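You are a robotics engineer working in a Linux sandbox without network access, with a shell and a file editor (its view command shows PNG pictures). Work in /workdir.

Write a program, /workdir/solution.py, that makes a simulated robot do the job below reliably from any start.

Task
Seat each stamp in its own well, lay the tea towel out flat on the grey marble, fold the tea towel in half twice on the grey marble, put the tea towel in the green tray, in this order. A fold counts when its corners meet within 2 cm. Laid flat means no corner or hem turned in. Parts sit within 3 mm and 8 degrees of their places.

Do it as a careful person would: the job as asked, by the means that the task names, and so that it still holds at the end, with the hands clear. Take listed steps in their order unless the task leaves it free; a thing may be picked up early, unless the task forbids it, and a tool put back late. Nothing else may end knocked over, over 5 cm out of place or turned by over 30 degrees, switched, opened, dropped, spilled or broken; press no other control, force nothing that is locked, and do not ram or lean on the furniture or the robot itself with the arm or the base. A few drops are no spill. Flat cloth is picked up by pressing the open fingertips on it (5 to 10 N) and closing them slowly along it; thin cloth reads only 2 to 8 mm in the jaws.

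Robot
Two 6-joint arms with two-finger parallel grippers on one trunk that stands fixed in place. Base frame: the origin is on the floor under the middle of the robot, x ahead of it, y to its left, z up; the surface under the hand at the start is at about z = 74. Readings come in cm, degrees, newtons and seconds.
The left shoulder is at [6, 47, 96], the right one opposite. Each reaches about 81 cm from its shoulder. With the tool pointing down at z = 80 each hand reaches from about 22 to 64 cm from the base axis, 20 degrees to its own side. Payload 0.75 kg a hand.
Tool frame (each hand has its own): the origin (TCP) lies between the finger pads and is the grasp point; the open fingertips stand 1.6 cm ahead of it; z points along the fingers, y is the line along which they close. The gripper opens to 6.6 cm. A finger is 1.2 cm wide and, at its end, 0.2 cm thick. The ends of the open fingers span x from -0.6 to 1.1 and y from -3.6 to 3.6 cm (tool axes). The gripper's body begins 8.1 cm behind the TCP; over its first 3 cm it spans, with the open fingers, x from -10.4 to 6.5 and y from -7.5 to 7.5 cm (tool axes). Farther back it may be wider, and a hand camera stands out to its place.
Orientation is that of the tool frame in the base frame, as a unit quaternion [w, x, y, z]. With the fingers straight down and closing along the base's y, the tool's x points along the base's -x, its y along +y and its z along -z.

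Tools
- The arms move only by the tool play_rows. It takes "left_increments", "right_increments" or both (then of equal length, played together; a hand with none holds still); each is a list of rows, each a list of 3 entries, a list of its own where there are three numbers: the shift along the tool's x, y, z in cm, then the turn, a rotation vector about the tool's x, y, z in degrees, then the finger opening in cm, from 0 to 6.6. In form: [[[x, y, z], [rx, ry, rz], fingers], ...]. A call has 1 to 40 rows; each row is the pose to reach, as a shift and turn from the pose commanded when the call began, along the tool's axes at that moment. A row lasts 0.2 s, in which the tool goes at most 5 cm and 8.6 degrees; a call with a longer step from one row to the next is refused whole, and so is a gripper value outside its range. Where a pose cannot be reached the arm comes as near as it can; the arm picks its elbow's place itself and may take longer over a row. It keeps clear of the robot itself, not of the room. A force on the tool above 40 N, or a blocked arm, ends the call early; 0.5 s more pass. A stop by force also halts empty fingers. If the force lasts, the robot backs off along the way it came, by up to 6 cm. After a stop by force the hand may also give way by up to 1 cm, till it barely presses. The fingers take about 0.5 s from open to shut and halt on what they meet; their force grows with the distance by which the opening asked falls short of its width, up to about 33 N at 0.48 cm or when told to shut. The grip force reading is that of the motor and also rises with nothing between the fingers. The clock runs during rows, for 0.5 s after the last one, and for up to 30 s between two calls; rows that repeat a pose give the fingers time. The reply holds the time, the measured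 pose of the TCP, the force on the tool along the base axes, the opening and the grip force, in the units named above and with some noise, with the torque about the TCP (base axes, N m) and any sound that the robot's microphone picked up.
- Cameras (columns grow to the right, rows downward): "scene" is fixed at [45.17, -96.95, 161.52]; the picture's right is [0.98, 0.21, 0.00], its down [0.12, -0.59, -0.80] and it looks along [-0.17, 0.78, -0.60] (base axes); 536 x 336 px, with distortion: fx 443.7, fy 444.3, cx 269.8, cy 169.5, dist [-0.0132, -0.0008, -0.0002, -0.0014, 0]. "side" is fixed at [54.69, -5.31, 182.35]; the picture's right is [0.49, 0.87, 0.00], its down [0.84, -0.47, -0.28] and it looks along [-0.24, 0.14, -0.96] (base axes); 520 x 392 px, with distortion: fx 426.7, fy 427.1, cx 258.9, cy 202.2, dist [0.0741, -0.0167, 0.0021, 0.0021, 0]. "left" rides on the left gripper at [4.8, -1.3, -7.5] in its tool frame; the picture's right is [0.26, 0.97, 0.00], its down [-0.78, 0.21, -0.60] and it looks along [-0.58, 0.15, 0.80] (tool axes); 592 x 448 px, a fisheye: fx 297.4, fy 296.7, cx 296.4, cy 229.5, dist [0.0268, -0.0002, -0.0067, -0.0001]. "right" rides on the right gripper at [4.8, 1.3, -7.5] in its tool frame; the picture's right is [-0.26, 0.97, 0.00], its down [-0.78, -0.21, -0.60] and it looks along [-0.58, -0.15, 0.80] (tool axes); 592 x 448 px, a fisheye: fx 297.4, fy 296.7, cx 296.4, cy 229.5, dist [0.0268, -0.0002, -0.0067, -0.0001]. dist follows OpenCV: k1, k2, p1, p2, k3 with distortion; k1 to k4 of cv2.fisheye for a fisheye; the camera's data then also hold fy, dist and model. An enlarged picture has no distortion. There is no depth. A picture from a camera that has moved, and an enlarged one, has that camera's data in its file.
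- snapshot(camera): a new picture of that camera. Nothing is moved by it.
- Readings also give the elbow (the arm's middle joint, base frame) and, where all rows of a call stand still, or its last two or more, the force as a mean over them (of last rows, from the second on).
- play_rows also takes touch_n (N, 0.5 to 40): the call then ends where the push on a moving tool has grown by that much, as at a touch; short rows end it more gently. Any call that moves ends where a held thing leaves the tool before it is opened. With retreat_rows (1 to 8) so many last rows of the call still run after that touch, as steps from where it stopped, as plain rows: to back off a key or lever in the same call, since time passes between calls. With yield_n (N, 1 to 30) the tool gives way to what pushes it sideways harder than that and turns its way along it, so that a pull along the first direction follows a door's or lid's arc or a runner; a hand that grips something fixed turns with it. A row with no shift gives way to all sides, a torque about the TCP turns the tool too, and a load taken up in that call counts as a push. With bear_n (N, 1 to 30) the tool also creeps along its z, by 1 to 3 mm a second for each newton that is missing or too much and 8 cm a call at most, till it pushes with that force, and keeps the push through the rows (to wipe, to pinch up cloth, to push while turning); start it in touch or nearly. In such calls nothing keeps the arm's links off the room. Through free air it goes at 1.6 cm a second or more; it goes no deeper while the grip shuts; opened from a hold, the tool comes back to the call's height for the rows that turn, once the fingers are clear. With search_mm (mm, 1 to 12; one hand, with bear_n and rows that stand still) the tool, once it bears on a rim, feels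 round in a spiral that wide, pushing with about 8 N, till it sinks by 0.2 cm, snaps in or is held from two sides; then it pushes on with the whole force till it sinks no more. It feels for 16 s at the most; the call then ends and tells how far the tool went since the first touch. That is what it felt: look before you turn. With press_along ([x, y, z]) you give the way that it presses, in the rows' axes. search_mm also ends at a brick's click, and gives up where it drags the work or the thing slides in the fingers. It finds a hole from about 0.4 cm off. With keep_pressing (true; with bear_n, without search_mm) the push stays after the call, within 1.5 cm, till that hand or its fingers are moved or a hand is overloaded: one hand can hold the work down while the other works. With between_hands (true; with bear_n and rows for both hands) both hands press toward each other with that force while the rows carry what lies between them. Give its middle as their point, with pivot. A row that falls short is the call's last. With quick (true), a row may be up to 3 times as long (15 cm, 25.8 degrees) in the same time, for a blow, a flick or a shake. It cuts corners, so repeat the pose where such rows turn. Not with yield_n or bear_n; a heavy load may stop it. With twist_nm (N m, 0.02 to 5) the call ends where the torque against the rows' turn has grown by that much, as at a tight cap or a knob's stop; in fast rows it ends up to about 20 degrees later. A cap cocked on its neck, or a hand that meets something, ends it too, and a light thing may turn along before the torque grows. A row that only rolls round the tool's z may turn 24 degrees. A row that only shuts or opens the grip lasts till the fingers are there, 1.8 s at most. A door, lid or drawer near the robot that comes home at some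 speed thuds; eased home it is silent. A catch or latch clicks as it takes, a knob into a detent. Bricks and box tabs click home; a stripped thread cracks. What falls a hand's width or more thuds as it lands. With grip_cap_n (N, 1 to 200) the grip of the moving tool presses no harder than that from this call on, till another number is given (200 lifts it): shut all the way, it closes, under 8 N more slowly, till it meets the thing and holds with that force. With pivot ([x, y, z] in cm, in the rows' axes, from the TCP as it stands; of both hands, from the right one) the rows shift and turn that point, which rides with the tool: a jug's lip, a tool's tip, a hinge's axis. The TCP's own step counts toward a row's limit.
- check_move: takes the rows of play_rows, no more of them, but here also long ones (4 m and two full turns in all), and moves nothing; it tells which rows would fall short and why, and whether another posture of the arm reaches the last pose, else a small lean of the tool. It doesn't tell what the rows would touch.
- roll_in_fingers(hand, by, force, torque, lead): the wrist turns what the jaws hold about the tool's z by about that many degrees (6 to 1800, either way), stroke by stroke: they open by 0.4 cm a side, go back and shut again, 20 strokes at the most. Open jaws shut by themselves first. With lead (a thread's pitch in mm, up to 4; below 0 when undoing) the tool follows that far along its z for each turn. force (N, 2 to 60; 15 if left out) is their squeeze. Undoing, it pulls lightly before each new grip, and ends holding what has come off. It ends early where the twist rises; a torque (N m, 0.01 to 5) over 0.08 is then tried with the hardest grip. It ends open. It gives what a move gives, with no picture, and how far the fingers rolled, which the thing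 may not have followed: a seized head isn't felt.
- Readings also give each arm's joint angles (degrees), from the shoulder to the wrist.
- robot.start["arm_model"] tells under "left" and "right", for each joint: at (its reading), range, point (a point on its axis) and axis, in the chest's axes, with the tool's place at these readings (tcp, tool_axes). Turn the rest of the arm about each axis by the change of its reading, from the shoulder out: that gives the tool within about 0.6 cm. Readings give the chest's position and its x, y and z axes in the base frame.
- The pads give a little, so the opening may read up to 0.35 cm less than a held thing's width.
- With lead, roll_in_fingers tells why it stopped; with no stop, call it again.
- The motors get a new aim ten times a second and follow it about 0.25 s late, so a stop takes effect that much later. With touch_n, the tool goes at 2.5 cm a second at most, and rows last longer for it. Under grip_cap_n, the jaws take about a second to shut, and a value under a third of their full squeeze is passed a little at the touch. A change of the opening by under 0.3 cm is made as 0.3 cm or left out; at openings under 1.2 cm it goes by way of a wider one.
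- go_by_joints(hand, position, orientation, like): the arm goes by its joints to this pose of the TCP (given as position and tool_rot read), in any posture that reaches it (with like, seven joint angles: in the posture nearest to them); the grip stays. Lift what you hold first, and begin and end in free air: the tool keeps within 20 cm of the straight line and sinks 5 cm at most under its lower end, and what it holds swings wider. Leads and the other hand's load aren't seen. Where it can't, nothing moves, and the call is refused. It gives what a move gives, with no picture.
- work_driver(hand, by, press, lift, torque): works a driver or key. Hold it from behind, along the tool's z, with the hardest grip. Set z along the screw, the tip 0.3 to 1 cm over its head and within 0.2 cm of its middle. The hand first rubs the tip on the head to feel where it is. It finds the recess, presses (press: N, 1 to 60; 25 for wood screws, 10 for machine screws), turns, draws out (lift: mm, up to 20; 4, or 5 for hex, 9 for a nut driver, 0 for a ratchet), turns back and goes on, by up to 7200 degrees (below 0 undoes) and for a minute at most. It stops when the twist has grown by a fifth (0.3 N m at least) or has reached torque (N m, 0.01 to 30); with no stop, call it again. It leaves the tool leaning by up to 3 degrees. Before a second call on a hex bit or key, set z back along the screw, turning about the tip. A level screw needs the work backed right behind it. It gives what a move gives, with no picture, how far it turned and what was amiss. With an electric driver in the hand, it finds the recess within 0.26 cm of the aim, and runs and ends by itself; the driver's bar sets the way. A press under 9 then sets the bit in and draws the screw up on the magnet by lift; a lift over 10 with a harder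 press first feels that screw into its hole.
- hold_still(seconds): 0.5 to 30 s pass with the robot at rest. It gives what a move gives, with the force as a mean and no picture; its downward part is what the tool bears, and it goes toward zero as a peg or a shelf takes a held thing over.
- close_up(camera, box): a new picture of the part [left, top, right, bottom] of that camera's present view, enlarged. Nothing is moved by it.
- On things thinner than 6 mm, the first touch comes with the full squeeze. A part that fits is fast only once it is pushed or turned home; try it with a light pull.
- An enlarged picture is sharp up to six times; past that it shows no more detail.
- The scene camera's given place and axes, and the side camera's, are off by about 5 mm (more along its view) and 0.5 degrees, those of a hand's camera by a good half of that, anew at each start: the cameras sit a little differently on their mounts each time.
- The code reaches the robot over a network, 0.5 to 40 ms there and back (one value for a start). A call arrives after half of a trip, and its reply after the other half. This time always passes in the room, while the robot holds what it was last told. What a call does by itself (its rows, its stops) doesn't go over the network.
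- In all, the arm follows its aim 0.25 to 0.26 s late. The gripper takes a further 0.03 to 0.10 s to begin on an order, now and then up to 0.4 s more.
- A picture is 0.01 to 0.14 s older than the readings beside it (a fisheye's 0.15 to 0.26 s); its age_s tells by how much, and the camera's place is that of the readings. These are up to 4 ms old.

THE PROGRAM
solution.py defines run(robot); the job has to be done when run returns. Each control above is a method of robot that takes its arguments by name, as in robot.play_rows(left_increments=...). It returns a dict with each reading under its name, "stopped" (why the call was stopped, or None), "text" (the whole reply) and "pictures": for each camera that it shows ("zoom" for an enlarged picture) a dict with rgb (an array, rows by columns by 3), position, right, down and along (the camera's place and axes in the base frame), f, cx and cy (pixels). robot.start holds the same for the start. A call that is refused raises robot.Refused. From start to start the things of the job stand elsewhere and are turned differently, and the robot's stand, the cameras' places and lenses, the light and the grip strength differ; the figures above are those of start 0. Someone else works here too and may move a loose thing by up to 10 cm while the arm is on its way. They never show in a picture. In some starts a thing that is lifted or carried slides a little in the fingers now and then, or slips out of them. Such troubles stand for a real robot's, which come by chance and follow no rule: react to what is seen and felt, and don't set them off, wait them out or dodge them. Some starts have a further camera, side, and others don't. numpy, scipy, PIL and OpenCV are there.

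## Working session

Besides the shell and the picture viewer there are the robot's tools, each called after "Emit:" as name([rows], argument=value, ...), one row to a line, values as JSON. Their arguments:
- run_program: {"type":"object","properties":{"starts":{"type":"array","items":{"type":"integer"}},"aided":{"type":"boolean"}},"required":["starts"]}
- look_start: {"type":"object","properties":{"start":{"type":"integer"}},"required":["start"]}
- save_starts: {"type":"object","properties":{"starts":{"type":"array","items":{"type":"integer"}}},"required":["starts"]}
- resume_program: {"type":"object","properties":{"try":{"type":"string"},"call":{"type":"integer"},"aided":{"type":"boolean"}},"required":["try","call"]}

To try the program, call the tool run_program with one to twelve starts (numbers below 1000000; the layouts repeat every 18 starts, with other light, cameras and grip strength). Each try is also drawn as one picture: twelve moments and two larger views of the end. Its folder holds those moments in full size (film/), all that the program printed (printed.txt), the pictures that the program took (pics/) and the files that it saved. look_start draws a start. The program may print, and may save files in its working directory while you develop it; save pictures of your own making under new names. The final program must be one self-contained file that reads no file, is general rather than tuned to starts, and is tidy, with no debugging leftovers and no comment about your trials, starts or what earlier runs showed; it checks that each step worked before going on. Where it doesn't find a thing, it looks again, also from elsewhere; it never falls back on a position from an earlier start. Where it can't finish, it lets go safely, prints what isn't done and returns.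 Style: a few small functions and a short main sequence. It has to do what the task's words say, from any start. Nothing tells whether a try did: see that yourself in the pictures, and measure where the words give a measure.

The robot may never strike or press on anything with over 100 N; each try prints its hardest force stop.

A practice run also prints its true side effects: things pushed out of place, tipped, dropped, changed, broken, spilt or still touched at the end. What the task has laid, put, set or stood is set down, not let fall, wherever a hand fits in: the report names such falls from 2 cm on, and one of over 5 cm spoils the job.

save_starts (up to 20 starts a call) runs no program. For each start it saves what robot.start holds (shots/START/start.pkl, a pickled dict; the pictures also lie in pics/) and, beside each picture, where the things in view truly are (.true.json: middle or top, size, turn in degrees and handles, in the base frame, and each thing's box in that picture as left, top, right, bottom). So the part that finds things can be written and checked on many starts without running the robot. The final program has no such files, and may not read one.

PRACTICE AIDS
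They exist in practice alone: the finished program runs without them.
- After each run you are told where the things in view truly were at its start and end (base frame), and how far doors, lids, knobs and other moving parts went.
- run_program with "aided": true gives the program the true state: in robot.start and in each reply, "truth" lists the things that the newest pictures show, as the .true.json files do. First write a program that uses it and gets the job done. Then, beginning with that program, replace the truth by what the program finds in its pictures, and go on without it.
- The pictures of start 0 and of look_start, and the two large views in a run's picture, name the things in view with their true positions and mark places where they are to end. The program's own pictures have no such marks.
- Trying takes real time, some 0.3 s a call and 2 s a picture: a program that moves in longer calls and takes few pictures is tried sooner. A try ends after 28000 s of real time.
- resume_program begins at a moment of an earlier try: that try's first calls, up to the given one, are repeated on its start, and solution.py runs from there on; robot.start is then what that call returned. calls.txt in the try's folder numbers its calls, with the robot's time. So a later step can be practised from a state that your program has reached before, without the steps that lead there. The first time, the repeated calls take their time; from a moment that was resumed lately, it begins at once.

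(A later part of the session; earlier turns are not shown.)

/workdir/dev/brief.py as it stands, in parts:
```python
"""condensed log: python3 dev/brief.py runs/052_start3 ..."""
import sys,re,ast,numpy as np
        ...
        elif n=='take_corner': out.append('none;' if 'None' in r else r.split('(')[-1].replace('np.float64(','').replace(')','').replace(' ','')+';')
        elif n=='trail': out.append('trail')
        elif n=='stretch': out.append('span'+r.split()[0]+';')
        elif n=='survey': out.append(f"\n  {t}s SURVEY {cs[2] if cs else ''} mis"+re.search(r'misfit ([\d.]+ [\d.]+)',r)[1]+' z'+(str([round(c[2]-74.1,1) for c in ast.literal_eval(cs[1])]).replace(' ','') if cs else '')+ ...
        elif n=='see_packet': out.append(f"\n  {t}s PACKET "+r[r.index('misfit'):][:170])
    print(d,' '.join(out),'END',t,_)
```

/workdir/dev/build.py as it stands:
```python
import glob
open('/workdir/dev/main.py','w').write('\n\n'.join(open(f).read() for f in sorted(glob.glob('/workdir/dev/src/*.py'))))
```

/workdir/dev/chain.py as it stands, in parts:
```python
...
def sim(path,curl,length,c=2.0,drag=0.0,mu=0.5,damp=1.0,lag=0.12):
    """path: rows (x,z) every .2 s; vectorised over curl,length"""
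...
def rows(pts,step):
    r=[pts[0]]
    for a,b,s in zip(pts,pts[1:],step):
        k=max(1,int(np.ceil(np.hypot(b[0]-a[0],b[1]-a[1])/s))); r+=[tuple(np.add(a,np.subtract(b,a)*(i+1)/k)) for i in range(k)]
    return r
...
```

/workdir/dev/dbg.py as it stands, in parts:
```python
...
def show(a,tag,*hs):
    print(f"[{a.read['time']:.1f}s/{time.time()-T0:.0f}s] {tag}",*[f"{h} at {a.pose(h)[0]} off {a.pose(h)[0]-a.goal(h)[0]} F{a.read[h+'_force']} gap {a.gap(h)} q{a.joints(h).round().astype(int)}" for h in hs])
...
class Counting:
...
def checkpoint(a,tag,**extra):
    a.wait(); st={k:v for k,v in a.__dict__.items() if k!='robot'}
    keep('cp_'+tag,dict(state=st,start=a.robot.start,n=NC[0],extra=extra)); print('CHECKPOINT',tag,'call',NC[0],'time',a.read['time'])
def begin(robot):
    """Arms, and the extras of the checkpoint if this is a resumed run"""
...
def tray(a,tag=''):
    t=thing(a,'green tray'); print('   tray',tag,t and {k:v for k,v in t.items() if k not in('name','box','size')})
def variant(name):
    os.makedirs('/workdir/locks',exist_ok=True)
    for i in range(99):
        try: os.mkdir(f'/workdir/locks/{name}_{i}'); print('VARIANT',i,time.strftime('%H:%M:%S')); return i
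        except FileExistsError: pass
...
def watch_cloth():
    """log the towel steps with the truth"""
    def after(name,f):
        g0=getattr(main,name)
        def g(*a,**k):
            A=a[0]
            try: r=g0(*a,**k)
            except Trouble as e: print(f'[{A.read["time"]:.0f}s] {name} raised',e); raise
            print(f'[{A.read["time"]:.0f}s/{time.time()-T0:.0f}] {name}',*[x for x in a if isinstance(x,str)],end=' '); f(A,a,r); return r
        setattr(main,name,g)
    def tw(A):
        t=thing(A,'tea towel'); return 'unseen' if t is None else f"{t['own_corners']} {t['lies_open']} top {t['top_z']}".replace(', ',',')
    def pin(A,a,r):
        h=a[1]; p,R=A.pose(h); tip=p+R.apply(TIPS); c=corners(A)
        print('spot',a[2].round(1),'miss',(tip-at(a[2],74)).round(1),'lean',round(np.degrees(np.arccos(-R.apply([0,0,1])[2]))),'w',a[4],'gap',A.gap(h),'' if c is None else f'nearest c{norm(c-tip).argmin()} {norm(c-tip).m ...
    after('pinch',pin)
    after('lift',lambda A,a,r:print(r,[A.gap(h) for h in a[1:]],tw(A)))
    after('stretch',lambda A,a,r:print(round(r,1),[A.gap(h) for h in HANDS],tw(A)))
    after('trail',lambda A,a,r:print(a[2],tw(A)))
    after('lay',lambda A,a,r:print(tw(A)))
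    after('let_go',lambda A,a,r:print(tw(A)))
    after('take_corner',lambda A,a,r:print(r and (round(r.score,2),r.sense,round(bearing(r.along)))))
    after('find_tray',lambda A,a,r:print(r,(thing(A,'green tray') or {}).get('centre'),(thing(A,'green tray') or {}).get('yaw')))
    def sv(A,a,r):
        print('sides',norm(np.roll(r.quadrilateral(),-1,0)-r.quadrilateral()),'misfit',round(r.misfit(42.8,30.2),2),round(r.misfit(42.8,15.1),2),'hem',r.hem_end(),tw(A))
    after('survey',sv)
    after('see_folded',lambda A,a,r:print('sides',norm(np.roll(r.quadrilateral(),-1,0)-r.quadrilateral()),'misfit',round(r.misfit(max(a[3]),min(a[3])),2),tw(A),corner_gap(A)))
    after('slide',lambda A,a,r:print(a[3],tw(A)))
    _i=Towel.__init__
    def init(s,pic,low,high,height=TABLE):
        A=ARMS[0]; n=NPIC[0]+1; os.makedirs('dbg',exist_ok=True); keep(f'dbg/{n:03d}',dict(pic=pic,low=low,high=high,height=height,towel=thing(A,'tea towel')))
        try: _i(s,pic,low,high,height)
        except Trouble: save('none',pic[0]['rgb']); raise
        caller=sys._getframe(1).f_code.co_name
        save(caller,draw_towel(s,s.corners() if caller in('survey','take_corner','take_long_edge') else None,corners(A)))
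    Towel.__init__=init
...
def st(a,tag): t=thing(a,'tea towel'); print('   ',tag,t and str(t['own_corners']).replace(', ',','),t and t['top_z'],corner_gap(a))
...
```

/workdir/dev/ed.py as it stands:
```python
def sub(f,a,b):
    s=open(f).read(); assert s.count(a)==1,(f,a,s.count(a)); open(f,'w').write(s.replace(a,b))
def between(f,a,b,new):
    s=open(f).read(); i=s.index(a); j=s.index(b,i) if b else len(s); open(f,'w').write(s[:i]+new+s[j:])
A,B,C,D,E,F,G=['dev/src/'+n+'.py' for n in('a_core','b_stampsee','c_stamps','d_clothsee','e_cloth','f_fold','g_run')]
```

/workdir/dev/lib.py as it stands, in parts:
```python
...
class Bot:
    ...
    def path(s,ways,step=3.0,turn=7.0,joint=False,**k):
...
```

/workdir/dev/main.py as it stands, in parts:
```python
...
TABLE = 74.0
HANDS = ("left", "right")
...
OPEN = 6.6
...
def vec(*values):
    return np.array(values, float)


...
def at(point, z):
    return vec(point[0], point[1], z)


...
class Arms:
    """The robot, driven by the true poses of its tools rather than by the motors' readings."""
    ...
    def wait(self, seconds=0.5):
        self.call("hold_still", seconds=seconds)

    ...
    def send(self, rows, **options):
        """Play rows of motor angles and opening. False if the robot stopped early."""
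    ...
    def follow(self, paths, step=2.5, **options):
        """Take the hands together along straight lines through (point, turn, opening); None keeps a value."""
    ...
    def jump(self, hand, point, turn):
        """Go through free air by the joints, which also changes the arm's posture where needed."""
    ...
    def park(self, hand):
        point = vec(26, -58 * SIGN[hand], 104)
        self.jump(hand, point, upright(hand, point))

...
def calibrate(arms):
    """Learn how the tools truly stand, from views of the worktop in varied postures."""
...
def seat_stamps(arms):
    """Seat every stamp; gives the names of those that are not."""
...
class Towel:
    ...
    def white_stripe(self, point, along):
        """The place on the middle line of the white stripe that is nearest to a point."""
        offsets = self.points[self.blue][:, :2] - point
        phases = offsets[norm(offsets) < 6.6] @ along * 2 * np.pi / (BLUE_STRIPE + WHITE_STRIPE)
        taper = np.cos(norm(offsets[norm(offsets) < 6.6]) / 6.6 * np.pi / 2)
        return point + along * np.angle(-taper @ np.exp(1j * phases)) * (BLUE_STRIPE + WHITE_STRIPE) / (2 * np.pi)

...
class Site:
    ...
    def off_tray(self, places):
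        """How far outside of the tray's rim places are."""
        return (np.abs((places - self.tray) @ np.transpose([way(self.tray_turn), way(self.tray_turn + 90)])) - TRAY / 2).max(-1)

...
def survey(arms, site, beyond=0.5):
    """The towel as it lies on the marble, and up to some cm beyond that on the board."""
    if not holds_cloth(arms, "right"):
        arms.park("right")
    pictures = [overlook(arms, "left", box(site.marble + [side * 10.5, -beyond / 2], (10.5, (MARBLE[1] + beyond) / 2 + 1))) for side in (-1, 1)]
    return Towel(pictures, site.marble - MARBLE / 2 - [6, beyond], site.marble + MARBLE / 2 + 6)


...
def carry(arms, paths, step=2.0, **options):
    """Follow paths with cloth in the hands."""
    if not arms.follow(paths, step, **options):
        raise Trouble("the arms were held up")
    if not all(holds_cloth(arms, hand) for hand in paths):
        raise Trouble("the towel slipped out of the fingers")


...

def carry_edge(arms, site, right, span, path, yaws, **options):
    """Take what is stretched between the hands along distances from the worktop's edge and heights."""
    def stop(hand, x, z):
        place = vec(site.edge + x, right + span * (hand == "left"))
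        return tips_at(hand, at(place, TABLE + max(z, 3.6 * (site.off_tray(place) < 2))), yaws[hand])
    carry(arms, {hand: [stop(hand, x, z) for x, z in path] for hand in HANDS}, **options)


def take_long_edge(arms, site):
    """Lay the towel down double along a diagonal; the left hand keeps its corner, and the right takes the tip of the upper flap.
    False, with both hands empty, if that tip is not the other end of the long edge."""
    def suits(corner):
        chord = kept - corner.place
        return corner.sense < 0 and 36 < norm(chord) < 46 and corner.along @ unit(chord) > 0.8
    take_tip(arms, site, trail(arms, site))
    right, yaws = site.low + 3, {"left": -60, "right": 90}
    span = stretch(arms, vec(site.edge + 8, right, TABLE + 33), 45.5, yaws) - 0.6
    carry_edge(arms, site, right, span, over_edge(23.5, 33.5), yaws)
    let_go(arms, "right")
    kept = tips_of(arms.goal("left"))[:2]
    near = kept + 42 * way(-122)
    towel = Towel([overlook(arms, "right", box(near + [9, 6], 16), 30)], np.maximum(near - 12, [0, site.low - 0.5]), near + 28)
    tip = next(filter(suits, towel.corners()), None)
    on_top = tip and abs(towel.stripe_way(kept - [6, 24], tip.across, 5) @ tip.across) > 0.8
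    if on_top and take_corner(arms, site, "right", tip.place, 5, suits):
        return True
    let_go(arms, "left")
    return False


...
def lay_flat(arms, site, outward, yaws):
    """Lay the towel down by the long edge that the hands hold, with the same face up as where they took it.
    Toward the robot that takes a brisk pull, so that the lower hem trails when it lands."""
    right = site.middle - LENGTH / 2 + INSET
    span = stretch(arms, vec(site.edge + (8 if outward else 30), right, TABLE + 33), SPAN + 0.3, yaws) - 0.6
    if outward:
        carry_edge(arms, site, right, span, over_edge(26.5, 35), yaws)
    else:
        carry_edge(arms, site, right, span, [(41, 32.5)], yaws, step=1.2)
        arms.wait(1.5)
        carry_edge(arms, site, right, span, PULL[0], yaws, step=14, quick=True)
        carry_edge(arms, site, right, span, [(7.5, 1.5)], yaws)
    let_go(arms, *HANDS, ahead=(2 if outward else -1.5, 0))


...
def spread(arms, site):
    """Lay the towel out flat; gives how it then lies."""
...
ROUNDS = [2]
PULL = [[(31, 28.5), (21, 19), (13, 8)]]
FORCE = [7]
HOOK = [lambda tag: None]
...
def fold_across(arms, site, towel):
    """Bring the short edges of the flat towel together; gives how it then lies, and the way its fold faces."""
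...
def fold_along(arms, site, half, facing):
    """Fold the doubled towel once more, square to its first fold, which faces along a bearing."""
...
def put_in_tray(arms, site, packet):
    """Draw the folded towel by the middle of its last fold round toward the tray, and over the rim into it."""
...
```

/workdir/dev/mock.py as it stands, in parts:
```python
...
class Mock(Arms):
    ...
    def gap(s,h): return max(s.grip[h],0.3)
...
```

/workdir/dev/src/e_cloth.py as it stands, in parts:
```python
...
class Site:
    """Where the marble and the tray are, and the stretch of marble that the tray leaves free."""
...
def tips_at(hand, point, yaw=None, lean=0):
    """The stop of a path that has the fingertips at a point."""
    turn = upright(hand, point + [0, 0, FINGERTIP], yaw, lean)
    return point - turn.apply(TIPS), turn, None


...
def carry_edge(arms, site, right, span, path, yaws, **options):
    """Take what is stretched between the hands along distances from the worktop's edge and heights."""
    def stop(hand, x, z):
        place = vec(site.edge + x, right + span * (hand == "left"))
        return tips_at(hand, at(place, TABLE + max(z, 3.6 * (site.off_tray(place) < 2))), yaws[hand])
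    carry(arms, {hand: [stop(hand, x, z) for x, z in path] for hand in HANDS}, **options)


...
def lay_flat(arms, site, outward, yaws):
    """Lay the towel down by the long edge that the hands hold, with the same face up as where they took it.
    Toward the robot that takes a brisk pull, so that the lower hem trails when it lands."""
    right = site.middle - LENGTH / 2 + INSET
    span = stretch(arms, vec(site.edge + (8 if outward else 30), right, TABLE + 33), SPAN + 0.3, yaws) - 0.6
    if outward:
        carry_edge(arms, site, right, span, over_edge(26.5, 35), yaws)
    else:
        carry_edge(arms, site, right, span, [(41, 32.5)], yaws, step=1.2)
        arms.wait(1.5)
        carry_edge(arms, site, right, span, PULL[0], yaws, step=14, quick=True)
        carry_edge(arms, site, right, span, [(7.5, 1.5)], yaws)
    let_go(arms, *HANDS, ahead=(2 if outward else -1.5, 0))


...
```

```bash
cd /workdir; sed -i 's/\[(7.5, 1.5)\]/[(7.9, 1.5)]/' dev/src/e_cloth.py; python3 dev/build.py; cat > solution.py <<'E'
import sys; sys.path.insert(0,'/workdir/dev')
from dbg import *
def run(robot):
    a,cp=begin(robot)
    s=Site.__new__(Site); s.marble=vec(41,15); s.tray=vec(40,47.5); s.tray_turn=0; s.edge=20; s.low=-10
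    main.holds_cloth=lambda *k:True
    Y={"left": -10, "right": 90}
    for right in (-7.5,1.7):
      for h,y in (('right',right),('left',right+40)): a.jump(h,*tips_at(h,vec(50,y,107),Y[h])[:2])
      for P in ([(31, 28.5), (21, 19), (13, 12)],[(33,29),(25,22),(18,15),(13,12)]):
        carry_edge(a,s,right,40,[(41,32.5)],Y); a.wait(1); show(a,'start','left','right'); t=a.read['time']
        try: carry_edge(a,s,right,40,P,Y,step=14,quick=True)
        except Trouble as e: print(e)
        print('took',a.read['time']-t); show(a,'end','left','right')
E
```

```text
(no output)
```

Emit:
run_program(starts=[4])

```text
start 4: the program ran to its end; ended at 31 s after 16 calls; force stops 0; side effects: none; picture: runs/074_start4/film.png
truly, at the start (base frame, cm): round biscuit stamp middle [29.1, -30.1, 77.2], turned -31.0 degrees; square biscuit stamp middle [36.2, -15.6, 77.2], turned 69.0 degrees; six-sided biscuit stamp middle [28.0, -21.5, 77.2], turned -75.0 degrees; oval biscuit stamp middle [34.5, -21.5, 77.2], turned -40.0 degrees; three-sided biscuit stamp middle [38.6, -27.3, 77.2], turned 175.0 degrees; diamond biscuit stamp middle [27.8, -11.7, 77.2], turned 104.0 degrees; oblong biscuit stamp middle [40.7, -21.5, 77.2], turned -80.0 degrees; tea towel middle [38.8, 14.7, 75.9], its own corners [[41.0, 0.6, 74.1], [44.5, 13.3, 74.1], [32.8, 25.9, 74.1], [35.9, 16.9, 77.2]], 21% lying open; grey marble top [41.0, 15.0, 74.0], turned -90.0 degrees; towel tray top [39.6, 49.3, 74.4], turned -90.0 degrees; drying board middle [40.5, -21.5, 74.5], turned -90.0 degrees; stamp holder middle [50.8, -21.5, 75.8], turned -90.0 degrees; skinning box front clip middle [37.0, -35.1, 74.6], turned to 0.0 degrees (shut 0.0, open 90.0); skinning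 box lid middle [37.0, -42.5, 75.7], turned -180.0 degrees; skinning box right clip middle [26.7, -42.5, 74.6], turned to 0.0 degrees (shut 0.0, open 90.0); skinning box left clip middle [47.3, -42.5, 74.6], turned to 0.0 degrees (shut 0.0, open 90.0)
truly, at the end (base frame, cm): round biscuit stamp middle [29.1, -30.1, 77.2], turned -31.0 degrees; square biscuit stamp middle [36.2, -15.6, 77.2], turned 69.0 degrees; six-sided biscuit stamp middle [28.0, -21.5, 77.2], turned -75.0 degrees; oval biscuit stamp middle [34.5, -21.5, 77.2], turned -40.0 degrees; three-sided biscuit stamp middle [38.6, -27.3, 77.2], turned 175.0 degrees; diamond biscuit stamp middle [27.8, -11.7, 77.2], turned 104.0 degrees; oblong biscuit stamp middle [40.7, -21.5, 77.2], turned -80.0 degrees; tea towel middle [38.8, 14.7, 75.9], its own corners [[41.0, 0.6, 74.1], [44.5, 13.3, 74.1], [32.8, 25.9, 74.1], [35.9, 16.9, 77.2]], 21% lying open; grey marble top [41.0, 15.0, 74.0], turned -90.0 degrees; towel tray top [39.6, 49.3, 74.4], turned -90.0 degrees; green tray middle [39.6, 49.3, 75.1], turned -90.0 degrees; drying board middle [40.5, -21.5, 74.5], turned -90.0 degrees; stamp holder middle [50.8, -21.5, 75.8], turned -90.0 degrees; blue thrust collar middle [27.0, 72.0, 74.6], turned -90.0 degrees; red setting ring middle [40.5, 72.5, 74.5], turned -90.0 degrees; yellow t-shirt middle [65.4, 49.7, 77.1], its own corners (two of the hem, then the upper outer ends) [[68.6, 50.8, 74.9], [66.0, 51.5, 74.1], [59.6, 58.3, 74.1], [68.1, 39.7, 74.2]], the middle of its top edge [61.0, 48.0, 74.2], 21% lying open
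truly, parts that move: skinning box front clip turns from 0 (shut) to 90 (open) degrees: 0 at the start, 0 to 0 on the way, 0 at the end; skinning box right clip turns from 0 (shut) to 90 (open) degrees: 0 at the start, 0 to 0 on the way, 0 at the end; skinning box left clip turns from 0 (shut) to 90 (open) degrees: 0 at the start, 0 to 0 on the way, 0 at the end; second window handle turns from 0 (shut) to 90 (open) degrees: 0 at the start, 0 to 0 on the way, 0 at the end
```

```bash
cd /workdir; cat runs/074_start4/log.txt | cut -c1-300
```

```text
[6.7s/5s] start left at [ 60.61  32.68 107.92] off [-0.02  0.06 -0.2 ] F[-17.1, 4.2, -7.6] gap 6.61 q[15 30 46  0 83  5] right at [ 59.97  -7.9  107.45] off [ 0.04  0.12 -0.22] F[2.8, 2.3, 5.7] gap 6.61 q[ 36  34  51   0  46 -54]
took 1.7000000000000002
[8.4s/7s] end left at [33.3  32.81 87.62] off [ 0.05  0.35 -0.03] F[10.5, -4.2, -1.9] gap 6.61 q[ 27   2 126   0  52  17] right at [33.11 -7.31 87.94] off [ 0.11 -0.06  0.29] F[10.0, 12.8, -1.7] gap 6.61 q[ 56  30  82   0  68 -35]
[14.1s/11s] start left at [ 60.63  32.57 107.94] off [-0.   -0.05 -0.18] F[-19.0, 4.5, -8.7] gap 6.61 q[15 30 46  0 82  5] right at [ 60.01  -7.98 107.61] off [ 0.08  0.04 -0.06] F[-17.5, -11.5, -8.2] gap 6.61 q[ 36  33  51   0  46 -54]
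took 1.700000000000001
[15.8s/12s] end left at [33.18 32.19 87.43] off [-0.07 -0.27 -0.22] F[9.3, -4.0, -3.0] gap 6.61 q[ 29   3 125   0  53  19] right at [33.2  -7.13 87.93] off [0.2  0.12 0.28] F[10.3, 13.9, -1.0] gap 6.61 q[ 56  31  81   0  69 -34]
[22.4s/17s] start left at [ 60.66  41.68 107.95] off [-0.07 -0.03 -0.2 ] F[-17.6, 0.6, -7.2] gap 6.61 q[ 6 29 47  0 86 -4] right at [ 59.78   0.78 106.98] off [ 0.   -0.09 -0.29] F[-16.9, -13.3, -3.8] gap 6.61 q[ 42  39  53   0  21 -48]
took 1.5
[23.9s/18s] end left at [33.32 41.25 88.03] off [ 0.07 -0.41  0.38] F[10.4, 0.5, -2.2] gap 6.61 q[ 12  -3 131   0  52   2] right at [33.07  2.02 88.1 ] off [0.07 0.07 0.45] F[1.6, 4.0, 2.5] gap 6.61 q[ 61  47  50   0  82 -29]
[29.7s/22s] start left at [ 60.7   41.48 108.1 ] off [-0.03 -0.23 -0.05] F[-18.7, 2.1, -9.3] gap 6.61 q[ 6 29 45  0 87 -4] right at [ 59.77   0.8  106.78] off [-0.01 -0.07 -0.49] F[-15.3, -12.5, -2.5] gap 6.61 q[ 42  39  53  -1  20 -48]
took 1.5
[31.2s/23s] end left at [33.59 41.68 87.8 ] off [0.34 0.02 0.15] F[9.4, -2.3, -2.7] gap 6.61 q[ 11  -3 131   0  52   1] right at [33.33  2.1  89.78] off [0.33 0.15 2.13] F[3.3, 7.1, 2.9] gap 6.61 q[ 61  46  50   0  82 -29]
```

```bash
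cd /workdir; cut -c1-420 runs/074_start4/calls.txt | head -20; cat dev/chain2.py
```

```text
1 2.1 s go_by_joints
2 3.5 s go_by_joints
3 5.2 s play_rows
4 6.7 s hold_still
5 8.4 s play_rows
6 12.6 s play_rows
7 14.1 s hold_still
8 15.8 s play_rows
9 17.1 s go_by_joints
10 19.1 s go_by_joints
11 20.9 s play_rows
12 22.4 s hold_still
13 23.9 s play_rows
14 28.2 s play_rows
15 29.7 s hold_still
16 31.2 s play_rows
from chain import *
from multiprocessing import Pool
V={'pull60':rows([(42,32),(30,28),(20,18),(12,7),(7,1.5)],[13,15,14,4]),
 'pull40':rows([(40,33),(32,30),(25,24),(18,15),(12,7),(7,1.5)],[9,10,12,11,4]),
 'pull40b':rows([(40,33),(32,29),(25,22),(18,13),(12,6),(7,1.5)],[9,10,12,11,4]),
 'pull22':rows([(40,32.5),(32,27),(16,9),(7,1.5)],[4.9,4.9,3]),
 'sw22+pull40':rows([(28,34),(40,33),(32,29),(25,22),(18,13),(12,6),(7,1.5)],[4.4,9,10,12,11,4]),
 'sw30+pull40':rows([(28,34),(40,33.5),(32,29),(25,22),(18,13),(12,6),(7,1.5)],[6.1,10,10,12,11,4]),
 'sw22+30':rows([(28,34),(40,33),(30,25.5),(16,9),(7,1.5)],[4.4,6.5,6.5,4]),
 'sw22+22':rows([(28,34),(40,32.5),(33,26),(16,9),(7,1.5)],[4.4,4.8,4.8,4]),
 }
C=[0,45,70,90,120]; Ls=[27.5,29,30.5,31.5]; cc,ll=np.array(list(itertools.product(C,Ls))).T
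def job(k):
    ok,ext=sim(V[k[0]],cc,ll,**k[1]); return k,ok.reshape(len(C),4).T,ext.reshape(len(C),4).T
if __name__=='__main__':
  with Pool(2) as P:
    for k,ok,ext in P.map(job,[(k,d) for k in V for d in (dict(),dict(drag=0.03,lag=0.14),dict(damp=4,c=2.6,lag=0.08))]): print(f'{k[0]:12s} {str(k[1]):36s}',' | '.join(''.join('+' if x else '-' for x in r) for r in ok),(ext[:,0]-Ls).round(1))
```

```bash
cd /workdir; cat dev/chain.py; cat > solution.py <<'E'
import sys; sys.path.insert(0,'/workdir/dev')
from dbg import *
def run(robot):
    a,cp=begin(robot)
    s=Site.__new__(Site); s.marble=vec(41,15); s.tray=vec(40,47.5); s.tray_turn=0; s.edge=20; s.low=-10
    main.holds_cloth=lambda *k:True
    c0=Arms.call
    def c(self,control,**k):
        t=self.read['time']; r=c0(self,control,**k)
        if k.get('quick'): print('  rows',[len(v) for n,v in k.items() if 'incr' in n],'took',round(r['time']-t-0.5,2))
        return r
    Arms.call=c
    Y={"left": -10, "right": 90}; right=-7.5
    def stop(h,x,z,lean): return tips_at(h,vec(20+x,right+40*(h=='left'),74+z),Y[h],lean)
    for h in HANDS: a.jump(h,*stop(h,30,33,0)[:2])
    for P in ([(41,32.5,0),(31, 28.5,0), (21, 19,0), (13, 12,0)],[(41,32.5,56),(32, 28.5,40), (22, 20,24), (13, 12,8)],[(41,32.5,56),(34, 30,42), (27, 25,28), (20,18,14),(13, 12,4)],[(41,32.5,66),(34, 30,50), (27, 25,34), (20,18,18),(13, 12,4)]):
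        a.follow({h:[stop(h,*P[0])] for h in HANDS}); a.wait(0.5); print(P); show(a,'start','left','right')
        print('  ',a.follow({h:[stop(h,*p) for p in P[1:]] for h in HANDS},14,quick=True)); show(a,'end','left','right')
    a.jump('left',*stop('left',22,36,30)[:2]); a.park('right'); q=a.sent['left'].copy()
    for j,d in ((0,10),(1,10),(2,14),(4,22),(2,7)):
        print('joint',j+1,d); e=np.eye(6)[j]*d
        a.send({'left':[np.r_[q+k*e,OPEN] for k in (1,0,-1,0,1,0,-1,0)]},quick=True)
E
```

```text
import numpy as np, itertools
N=14; L=2.2; g=981
def sim(path,curl,length,c=2.0,drag=0.0,mu=0.5,damp=1.0,lag=0.12):
    """path: rows (x,z) every .2 s; vectorised over curl,length"""
    curl,length=np.broadcast_arrays(curl,length); M=len(curl); l=(length/N)[:,None]
    dt=2.5e-4; T=np.arange(len(path))*0.2; rest=np.zeros((M,N-1)); rest[:,-2]=np.radians(curl)*0.6; rest[:,-1]=np.radians(curl)*0.4
    p=np.zeros((M,N+1,2)); p[...,0]=path[0][0]; p[...,1]=path[0][1]-np.arange(N+1)*l; v=0*p
    a=np.array(path[0],float); b=a.copy(); B=c**3*g/L**2; out=[]; path=np.array(path,float)
    for t in np.arange(-1.5,T[-1]+0.8,dt):
        want=np.array([np.interp(t,T,path[:,0]),np.interp(t,T,path[:,1])]); a+=(want-a)*dt/lag; b+=(a-b)*dt/lag
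        d=np.diff(p,axis=1); n=np.linalg.norm(d,axis=2); u=d/n[...,None]; dv=np.diff(v,axis=1)
        f=np.zeros_like(p); f[...,1]-=g
        s=(3e6*(n-l)+300*(dv*u).sum(2))[...,None]*u; f[:,:-1]+=s; f[:,1:]-=s
        nrm=np.stack([-u[...,1],u[...,0]],-1); w=(dv*nrm).sum(2)/n
        ang=np.arctan2(u[:,:-1,0]*u[:,1:,1]-u[:,:-1,1]*u[:,1:,0],(u[:,:-1]*u[:,1:]).sum(2))
        tq=B*(ang+rest)+0.01*B*np.diff(w,axis=1)
        link=np.zeros((M,N)); link[:,:-1]+=tq; link[:,1:]-=tq
        q=(link/n)[...,None]*nrm; f[:,1:]+=q; f[:,:-1]-=q
        f-=(damp+(8 if t<-0.2 else 0)+drag*np.linalg.norm(v,axis=2,keepdims=True))*v
        fn=np.maximum(-p[...,1]*3e5-200*v[...,1]*(p[...,1]<0),0)*(p[...,1]<0); f[...,1]+=fn; f[...,0]-=mu*fn*np.tanh(v[...,0]/1.0)
        v+=f*dt; p+=v*dt; p[:,0]=b; v[:,0]=(a-b)/lag
    return p[:,-1,0]>p[:,-3,0]+2, p[:,-1,0]-p[:,0,0]
def rows(pts,step):
    r=[pts[0]]
    for a,b,s in zip(pts,pts[1:],step):
        k=max(1,int(np.ceil(np.hypot(b[0]-a[0],b[1]-a[1])/s))); r+=[tuple(np.add(a,np.subtract(b,a)*(i+1)/k)) for i in range(k)]
    return r
if __name__=='__main__':
  from multiprocessing import Pool
  V={'old':rows([(30,33),(41,30),(34,25),(15.5,8),(8.2,1.5)],[2]*4),
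   'static':rows([(42,33),(34,25),(15.5,8),(7,1.5)],[2]*3),
   'swing22':rows([(26,34),(41,32),(33,26),(15.5,8),(7,1.5)],[4.4,4.4,4.4,2.5]),
   'swing40':rows([(22,34),(40,32),(30,24),(15.5,8),(7,1.5)],[9,9,8,3]),
   'swing40low':rows([(22,36),(40,30),(30,21),(15.5,8),(7,1.5)],[10,9,7,3]),
   'swing60low':rows([(16,36),(38,30),(28,19),(15.5,8),(7,1.5)],[12,12,8,3]),
   'pull60':rows([(42,32),(30,28),(20,18),(12,7),(7,1.5)],[13,15,14,4]),
   'drop':rows([(20,36),(40,33),(36,22),(15.5,8),(7,1.5)],[10.2,12,7,3]),
   'drop22':rows([(26,35),(39,31),(37,24),(15.5,8),(7,1.5)],[4.6,4.4,4.4,2.5]),
   }
  C=[0,30,45,60,75,90,110]; Ls=[28,29.5,31]; cc,ll=np.array(list(itertools.product(C,Ls))).T
  def job(k):
    ok,ext=sim(V[k[0]],cc,ll,drag=k[1]); return k,ok.reshape(len(C),3).T
  with Pool(4) as P:
    for k,ok in P.map(job,[(k,d) for k in V for d in (0,0.03)]): print(f'{k[0]:11s} drag {k[1]:.2f}',' | '.join(''.join('+' if x else '-' for x in r) for r in ok))
```

Emit:
run_program(starts=[4])

```text
start 4: the program ran to its end; ended at 40 s after 21 calls; force stops 0; side effects: none; picture: runs/075_start4/film.png
truly, at the start (base frame, cm): round biscuit stamp middle [29.1, -30.1, 77.2], turned -31.0 degrees; square biscuit stamp middle [36.2, -15.6, 77.2], turned 69.0 degrees; six-sided biscuit stamp middle [28.0, -21.5, 77.2], turned -75.0 degrees; oval biscuit stamp middle [34.5, -21.5, 77.2], turned -40.0 degrees; three-sided biscuit stamp middle [38.6, -27.3, 77.2], turned 175.0 degrees; diamond biscuit stamp middle [27.8, -11.7, 77.2], turned 104.0 degrees; oblong biscuit stamp middle [40.7, -21.5, 77.2], turned -80.0 degrees; tea towel middle [38.8, 14.7, 75.9], its own corners [[41.0, 0.6, 74.1], [44.5, 13.3, 74.1], [32.8, 25.9, 74.1], [35.9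, 16.9, 77.2]], 21% lying open; grey marble top [41.0, 15.0, 74.0], turned -90.0 degrees; towel tray top [39.6, 49.3, 74.4], turned -90.0 degrees; drying board middle [40.5, -21.5, 74.5], turned -90.0 degrees; stamp holder middle [50.8, -21.5, 75.8], turned -90.0 degrees; skinning box front clip middle [37.0, -35.1, 74.6], turned to 0.0 degrees (shut 0.0, open 90.0); skinning box lid middle [37.0, -42.5, 75.7], turned -180.0 degrees; skinning box right clip middle [26.7, -42.5, 74.6], turned to 0.0 degrees (shut 0.0, open 90.0); skinning box left clip middle [47.3, -42.5, 74.6], turned to 0.0 degrees (shut 0.0, open 90.0)
truly, at the end (base frame, cm): round biscuit stamp middle [29.1, -30.1, 77.2], turned -31.0 degrees; square biscuit stamp middle [36.2, -15.6, 77.2], turned 69.0 degrees; six-sided biscuit stamp middle [28.0, -21.5, 77.2], turned -75.0 degrees; oval biscuit stamp middle [34.5, -21.5, 77.2], turned -40.0 degrees; three-sided biscuit stamp middle [38.6, -27.3, 77.2], turned 175.0 degrees; diamond biscuit stamp middle [27.8, -11.7, 77.2], turned 104.0 degrees; oblong biscuit stamp middle [40.7, -21.5, 77.2], turned -80.0 degrees; tea towel middle [38.8, 14.7, 75.9], its own corners [[41.0, 0.6, 74.1], [44.5, 13.3, 74.1], [32.8, 25.9, 74.1], [35.9, 16.9, 77.2]], 21% lying open; grey marble top [41.0, 15.0, 74.0], turned -90.0 degrees; towel tray top [39.6, 49.3, 74.4], turned -90.0 degrees; grid middle [30.5, -64.0, 76.4], turned -90.0 degrees; skinning box back clip middle [37.0, -49.9, 74.6], turned to 0.0 degrees (shut 0.0, open 90.0); skinning box right clip middle [26.7, -42.5, 74.6], turned to 0.0 degrees (shut 0.0, open 90.0); skinning box middle [46.0, -64.0, 77.5], turned -90.0 degrees; skinning box lid middle [37.0, -42.5, 75.7], turned -180.0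 degrees; skinning box front clip middle [37.0, -35.1, 74.6], turned to 0.0 degrees (shut 0.0, open 90.0)
truly, parts that move: skinning box front clip turns from 0 (shut) to 90 (open) degrees: 0 at the start, 0 to 0 on the way, 0 at the end; skinning box right clip turns from 0 (shut) to 90 (open) degrees: 0 at the start, 0 to 0 on the way, 0 at the end; skinning box left clip turns from 0 (shut) to 90 (open) degrees: 0 at the start, 0 to 0 on the way, 0 at the end; second window handle turns from 0 (shut) to 90 (open) degrees: 0 at the start, 0 to 0 on the way, 0 at the end; skinning box back clip turns from 0 (shut) to 90 (open) degrees: 0 at the start, 0 to 0 on the way, 0 at the end
```

```bash
cd /workdir; cat runs/075_start4/log.txt | cut -c1-300
```

```text
[(41, 32.5, 0), (31, 28.5, 0), (21, 19, 0), (13, 12, 0)]
[6.0s/5s] start left at [ 60.54  32.56 107.97] off [-0.09 -0.06 -0.15] F[-18.3, 4.6, -8.3] gap 6.61 q[15 29 46  0 82  5] right at [ 59.93  -8.1  107.25] off [-0.   -0.08 -0.42] F[-3.6, -2.3, 2.4] gap 6.61 q[ 36  33  52   0  45 -54]
  rows [5, 5] took 1.1
   True
[7.6s/6s] end left at [33.5  32.76 87.75] off [0.25 0.3  0.1 ] F[8.4, -3.6, -2.7] gap 6.61 q[ 27   2 125   0  53  17] right at [33.22 -7.22 87.96] off [0.22 0.03 0.31] F[9.3, 14.0, -1.8] gap 6.61 q[ 56  30  81   0  69 -35]
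[(41, 32.5, 56), (32, 28.5, 40), (22, 20, 24), (13, 12, 8)]
[12.0s/10s] start left at [ 59.85  32.82 107.24] off [ 0.03 -0.01 -0.39] F[-11.8, 1.6, -3.5] gap 6.61 q[15  8 95  0 22  4] right at [ 59.9   -8.05 107.26] off [ 0.06  0.04 -0.28] F[-14.9, -8.7, -3.4] gap 6.61 q[ 36  30  61  -1  33 -54]
  rows [3, 3] took 0.6
   True
[13.1s/12s] end left at [33.35 32.83 87.64] off [ 0.31  0.26 -0.03] F[1.7, 0.1, 3.7] gap 6.61 q[ 27  -3 132   0  43  17] right at [33.17 -7.39 88.34] off [0.3  0.05 0.68] F[1.1, 1.8, 3.7] gap 6.61 q[ 55  25  91   0  56 -35]
[(41, 32.5, 56), (34, 30, 42), (27, 25, 28), (20, 18, 14), (13, 12, 4)]
[17.7s/16s] start left at [ 59.74  32.78 107.05] off [-0.08 -0.05 -0.58] F[-12.3, 1.8, -1.4] gap 6.61 q[15  8 95  0 22  4] right at [ 59.86  -8.1  107.27] off [ 0.02 -0.01 -0.27] F[-16.7, -10.7, -4.2] gap 6.61 q[ 36  30  62   0  33 -54]
  rows [4, 4] took 0.9
   True
[19.1s/17s] end left at [33.47 32.26 88.04] off [ 0.33 -0.25  0.38] F[1.2, -0.4, 5.6] gap 6.61 q[ 28   0 128   0  48  19] right at [32.99 -7.17 87.88] off [0.06 0.18 0.22] F[2.0, 2.6, 2.2] gap 6.61 q[ 56  28  86   0  62 -34]
[(41, 32.5, 66), (34, 30, 50), (27, 25, 34), (20, 18, 18), (13, 12, 4)]
[23.6s/21s] start left at [ 59.56  32.8  107.28] off [-0.09 -0.08 -0.12] F[-10.5, 1.6, -0.6] gap 6.61 q[ 15   6 103  -1   5   6] right at [ 59.68  -8.23 106.81] off [-0.03 -0.05 -0.49] F[-13.8, -8.6, -2.8] gap 6.61 q[ 36  26  74   0  14 -54]
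  rows [4, 4] took 1.0
   True
[25.1s/22s] end left at [33.38 32.5  87.55] off [ 0.24 -0.01 -0.11] F[1.6, -0.7, 3.5] gap 6.61 q[ 28   0 128   0  48  18] right at [33.06 -7.55 88.02] off [ 0.13 -0.2   0.36] F[1.4, 2.1, 4.1] gap 6.61 q[ 56  27  87   0  62 -34]
joint 1 10
  rows [8] took 1.6
joint 2 10
  rows [8] took 1.7
joint 3 14
  rows [8] took 1.6
joint 5 22
  rows [8] took 1.8
joint 3 7
  rows [8] took 1.6
```

```bash
cd /workdir/dev; cat > chain3.py <<'E'
from chain import *
from multiprocessing import Pool
def tail(p): return [p,p]+rows([p,(7.9,1.5)],[2])
V={'a':[(41,32.5),(32,28.5),(22,20)]+tail((13,9)),
 'b':[(41,33),(31,29),(21,19.5)]+tail((13,8.5)),
 'c':[(41,32.5),(32,27),(23,18)]+tail((15,8)),
 'd':[(41,33.5),(31,29),(22,19.5)]+tail((14,8.5)),
 'slow':[(41,32.5),(35,29.8),(29,26),(22,20)]+tail((13,9)),
 }
C=[0,45,70,90,120]; Ls=[27.5,29,30.5,31.5]; cc,ll=np.array(list(itertools.product(C,Ls))).T
def job(k):
    ok,ext=sim(V[k[0]],cc,ll,**k[1]); return k,ok.reshape(len(C),4).T,ext.reshape(len(C),4).T
if __name__=='__main__':
  with Pool(2) as P:
    for k,ok,ext in P.map(job,[(k,d) for k in V for d in (dict(),dict(drag=0.03,lag=0.14),dict(damp=4,c=2.6,lag=0.08))]): print(f'{k[0]:12s} {str(k[1]):36s}',' | '.join(''.join('+' if x else '-' for x in r) for r in ok),(ext[:,0]-Ls).round(1))
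E
time python3 chain3.py
```

```text
a            {}                                   +++++ | +++++ | +++++ | ++++- [-3.1 -0.6 -0.6 -0.5]
a            {'drag': 0.03, 'lag': 0.14}          +++++ | +++++ | +++++ | ++--- [-0.7 -0.5 -0.4 -0.5]
a            {'damp': 4, 'c': 2.6, 'lag': 0.08}   +++++ | +++++ | +++++ | ++++- [-0.4 -0.3 -0.3 -0.3]
b            {}                                   +++++ | +++++ | +++++ | +++++ [-3.2 -3.5 -3.7 -0.6]
b            {'drag': 0.03, 'lag': 0.14}          +++++ | +++++ | +++++ | +++++ [-0.8 -0.7 -0.4 -0.3]
b            {'damp': 4, 'c': 2.6, 'lag': 0.08}   +++++ | +++++ | +++++ | +++++ [-0.5 -0.4 -0.3 -0.3]
c            {}                                   +++++ | +++++ | +++-- | ----- [-0.4 -0.3 -0.3 -5. ]
c            {'drag': 0.03, 'lag': 0.14}          +++++ | +++++ | ++--- | +---- [-0.3 -0.3 -0.3 -0.3]
c            {'damp': 4, 'c': 2.6, 'lag': 0.08}   +++++ | +++++ | ++++- | +++-- [-0.4 -0.3 -0.3 -0.3]
d            {}                                   +++++ | +++++ | +++++ | +++++ [-3.1 -0.6 -0.5 -0.5]
d            {'drag': 0.03, 'lag': 0.14}          +++++ | +++++ | +++++ | +++++ [-0.5 -0.4 -0.3 -0.3]
d            {'damp': 4, 'c': 2.6, 'lag': 0.08}   +++++ | +++++ | +++++ | +++++ [-0.4 -0.3 -0.3 -0.3]
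slow         {}                                   +++++ | +++++ | +++++ | +++++ [-3.1 -0.6 -0.6 -0.5]
slow         {'drag': 0.03, 'lag': 0.14}          +++++ | +++++ | +++++ | +++++ [-0.8 -0.7 -0.4 -0.3]
slow         {'damp': 4, 'c': 2.6, 'lag': 0.08}   ++++- | +++++ | +++++ | +++++ [-0.4 -0.3 -0.3 -0.3]
real	0m16.748s
user	0m31.124s
sys	0m0.020s
```

```bash
cd /workdir; cat > /tmp/e2.py <<'E'
import sys; sys.path.insert(0,'dev')
from ed import *
between(E,'def carry_edge','def take_long_edge','''def carry_edge(arms, site, right, span, path, yaws, **options):
    """Take what is stretched between the hands along distances from the worktop's edge, heights and perhaps leans."""
    def stop(hand, x, z, lean=0):
        place = vec(site.edge + x, right + span * (hand == "left"))
        return tips_at(hand, at(place, TABLE + max(z, 3.6 * (site.off_tray(place) < 2))), yaws[hand], lean)
    carry(arms, {hand: [stop(hand, *stage) for stage in path] for hand in HANDS}, **options)


''')
sub(E,"[(41, 32.5)], yaws, step=1.2)","[(41, 33, 52)], yaws, step=1.2)")
sub(E,"PULL = [[(31, 28.5), (21, 19), (13, 8)]]","PULL = [[(34.5, 30, 42), (28, 25.5, 32), (21, 18, 20), (14, 9, 8)]]")
E
python3 /tmp/e2.py; python3 dev/build.py; python3 dev/mock.py; python3 - <<'E'
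import sys; sys.path.insert(0,'dev')
from ed import *
sub('dev/dbg.py',"""'w',a[4],'gap',A.gap(h),""","""'w',a[4],'gap',A.gap(h),'roll',round(np.degrees(R.apply([0,1,0])[2]),2),""")
sub('dev/dbg.py',"""print(a[2],tw(A)))
    after('lay',lambda A,a,r:print(tw(A)))""","""print(tw(A)))
    after('carry_edge',lambda A,a,r:print(tw(A)))
    after('take_long_edge',lambda A,a,r:print(r))
    after('tug',lambda A,a,r:print(a[3],tw(A)))
    after('pull_off_tray',lambda A,a,r:print(r,tw(A)))""")
sub('dev/dbg.py',"print(a[3],tw(A)))\n    _i","print(a[3],a[4],tw(A)))\n    _i")
sub('dev/brief.py',"gap ([\\d.]+) ?(nearest","gap ([\\d.]+) roll \\S+ ?(nearest")
sub('dev/brief.py',"elif n=='trail': out.append('trail')","elif n=='trail': out.append('trail')\n        elif n=='take_long_edge': out.append('EDGE'+r)\n        elif n in('slide','tug','pull_off_tray'): out.append(n)\n        elif n=='see_folded': out.append(f\"\\n  {t}s FOLDED \"+r[r.index('sides'):r.index('[[')]+r[r.index('MAX'):] if 'MAX' in r else r)")
E
cat > solution.py <<'E'
import sys; sys.path.insert(0,'/workdir/dev')
from dbg import *
def run(robot):
    a,cp=begin(robot); watch_cloth(); v=variant('r076')
    main.HOOK[0]=lambda tag:(show(a,tag,'left'),st(a,tag))
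    main.ROUNDS[0]=2
    if v%2: main.PULL[0]=[(31.5,29,38),(22,20,24),(14,9,10)]
    if v//2%2: main.FORCE[0]=10
    print('PULL',main.PULL,'FORCE',main.FORCE)
    g=main.middle_line
    main.middle_line=lambda *k:(lambda r:(print('     middle line',r),r)[1])(g(*k))
    try:
        main.calibrate(a); site=main.Site(a); print('site',site.marble,site.tray,site.middle); t0=0
        if site.off_tray(main.survey(a,site).places).min()<-0.5 and abs(site.marble[1]-15)<3:
            a.park('left'); t=a.read['time']; print('unseated',main.seat_stamps(a)); t0=a.read['time']-t; checkpoint(a,'stamps',site=site); main.ROUNDS[0]=2
        towel=main.spread(a,site); checkpoint(a,'flat',site=site,seen=towel)
        if a.read['time']>330: return
        half,facing=main.fold_across(a,site,towel); checkpoint(a,'half',site=site,seen=half,facing=facing)
        packet=main.fold_along(a,site,half,facing); checkpoint(a,'packet',site=site,seen=packet)
        main.put_in_tray(a,site,packet); st(a,'end'); tray(a)
    except (Trouble,robot.Refused) as e:
        print('FAILED',repr(e))
    except Exception:
        import traceback; print(traceback.format_exc())
E
```

```text
yc 15
  left over 0
  edge 1
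  edge 0
  shake
  tray
  folds
   slide right [ 0. -3.]
   half [37.1  6.3] 0
   NEAR ['send', 'carry_line'] 19.0
   NEAR ['send', 'carry_line'] 18.3
  ok [32.2 12. ]
yc 25
   KEEPOUT ['send', 'let_go'] left 0.4 [26.6 42.6 78.3]
   KEEPOUT ['send', 'let_go'] left 0.4 [26.6 42.6 78.3]
  left over 0
  edge 1
   KEEPOUT ['send', 'let_go'] left 0.6 [26.4 42.3 78.3]
   KEEPOUT ['send', 'let_go'] left 0.6 [26.4 42.3 78.3]
  edge 0
   NOGRIP right [56. 44.] False [31. 13.]
  shake
  folds
   tug [26.3  1.9] [  0. -13.]
   half [41.5 12.5] -90
  ok [32.2 13. ]
yc 5
  left over 0
  edge 1
  edge 0
  shake
  folds
   slide left [0.  4.5]
   half [37.1  3. ] 0
   NEAR ['send', 'carry_line'] 17.7
   NEAR ['send', 'carry_line'] 17.4
  ok [32.2  2. ]
```

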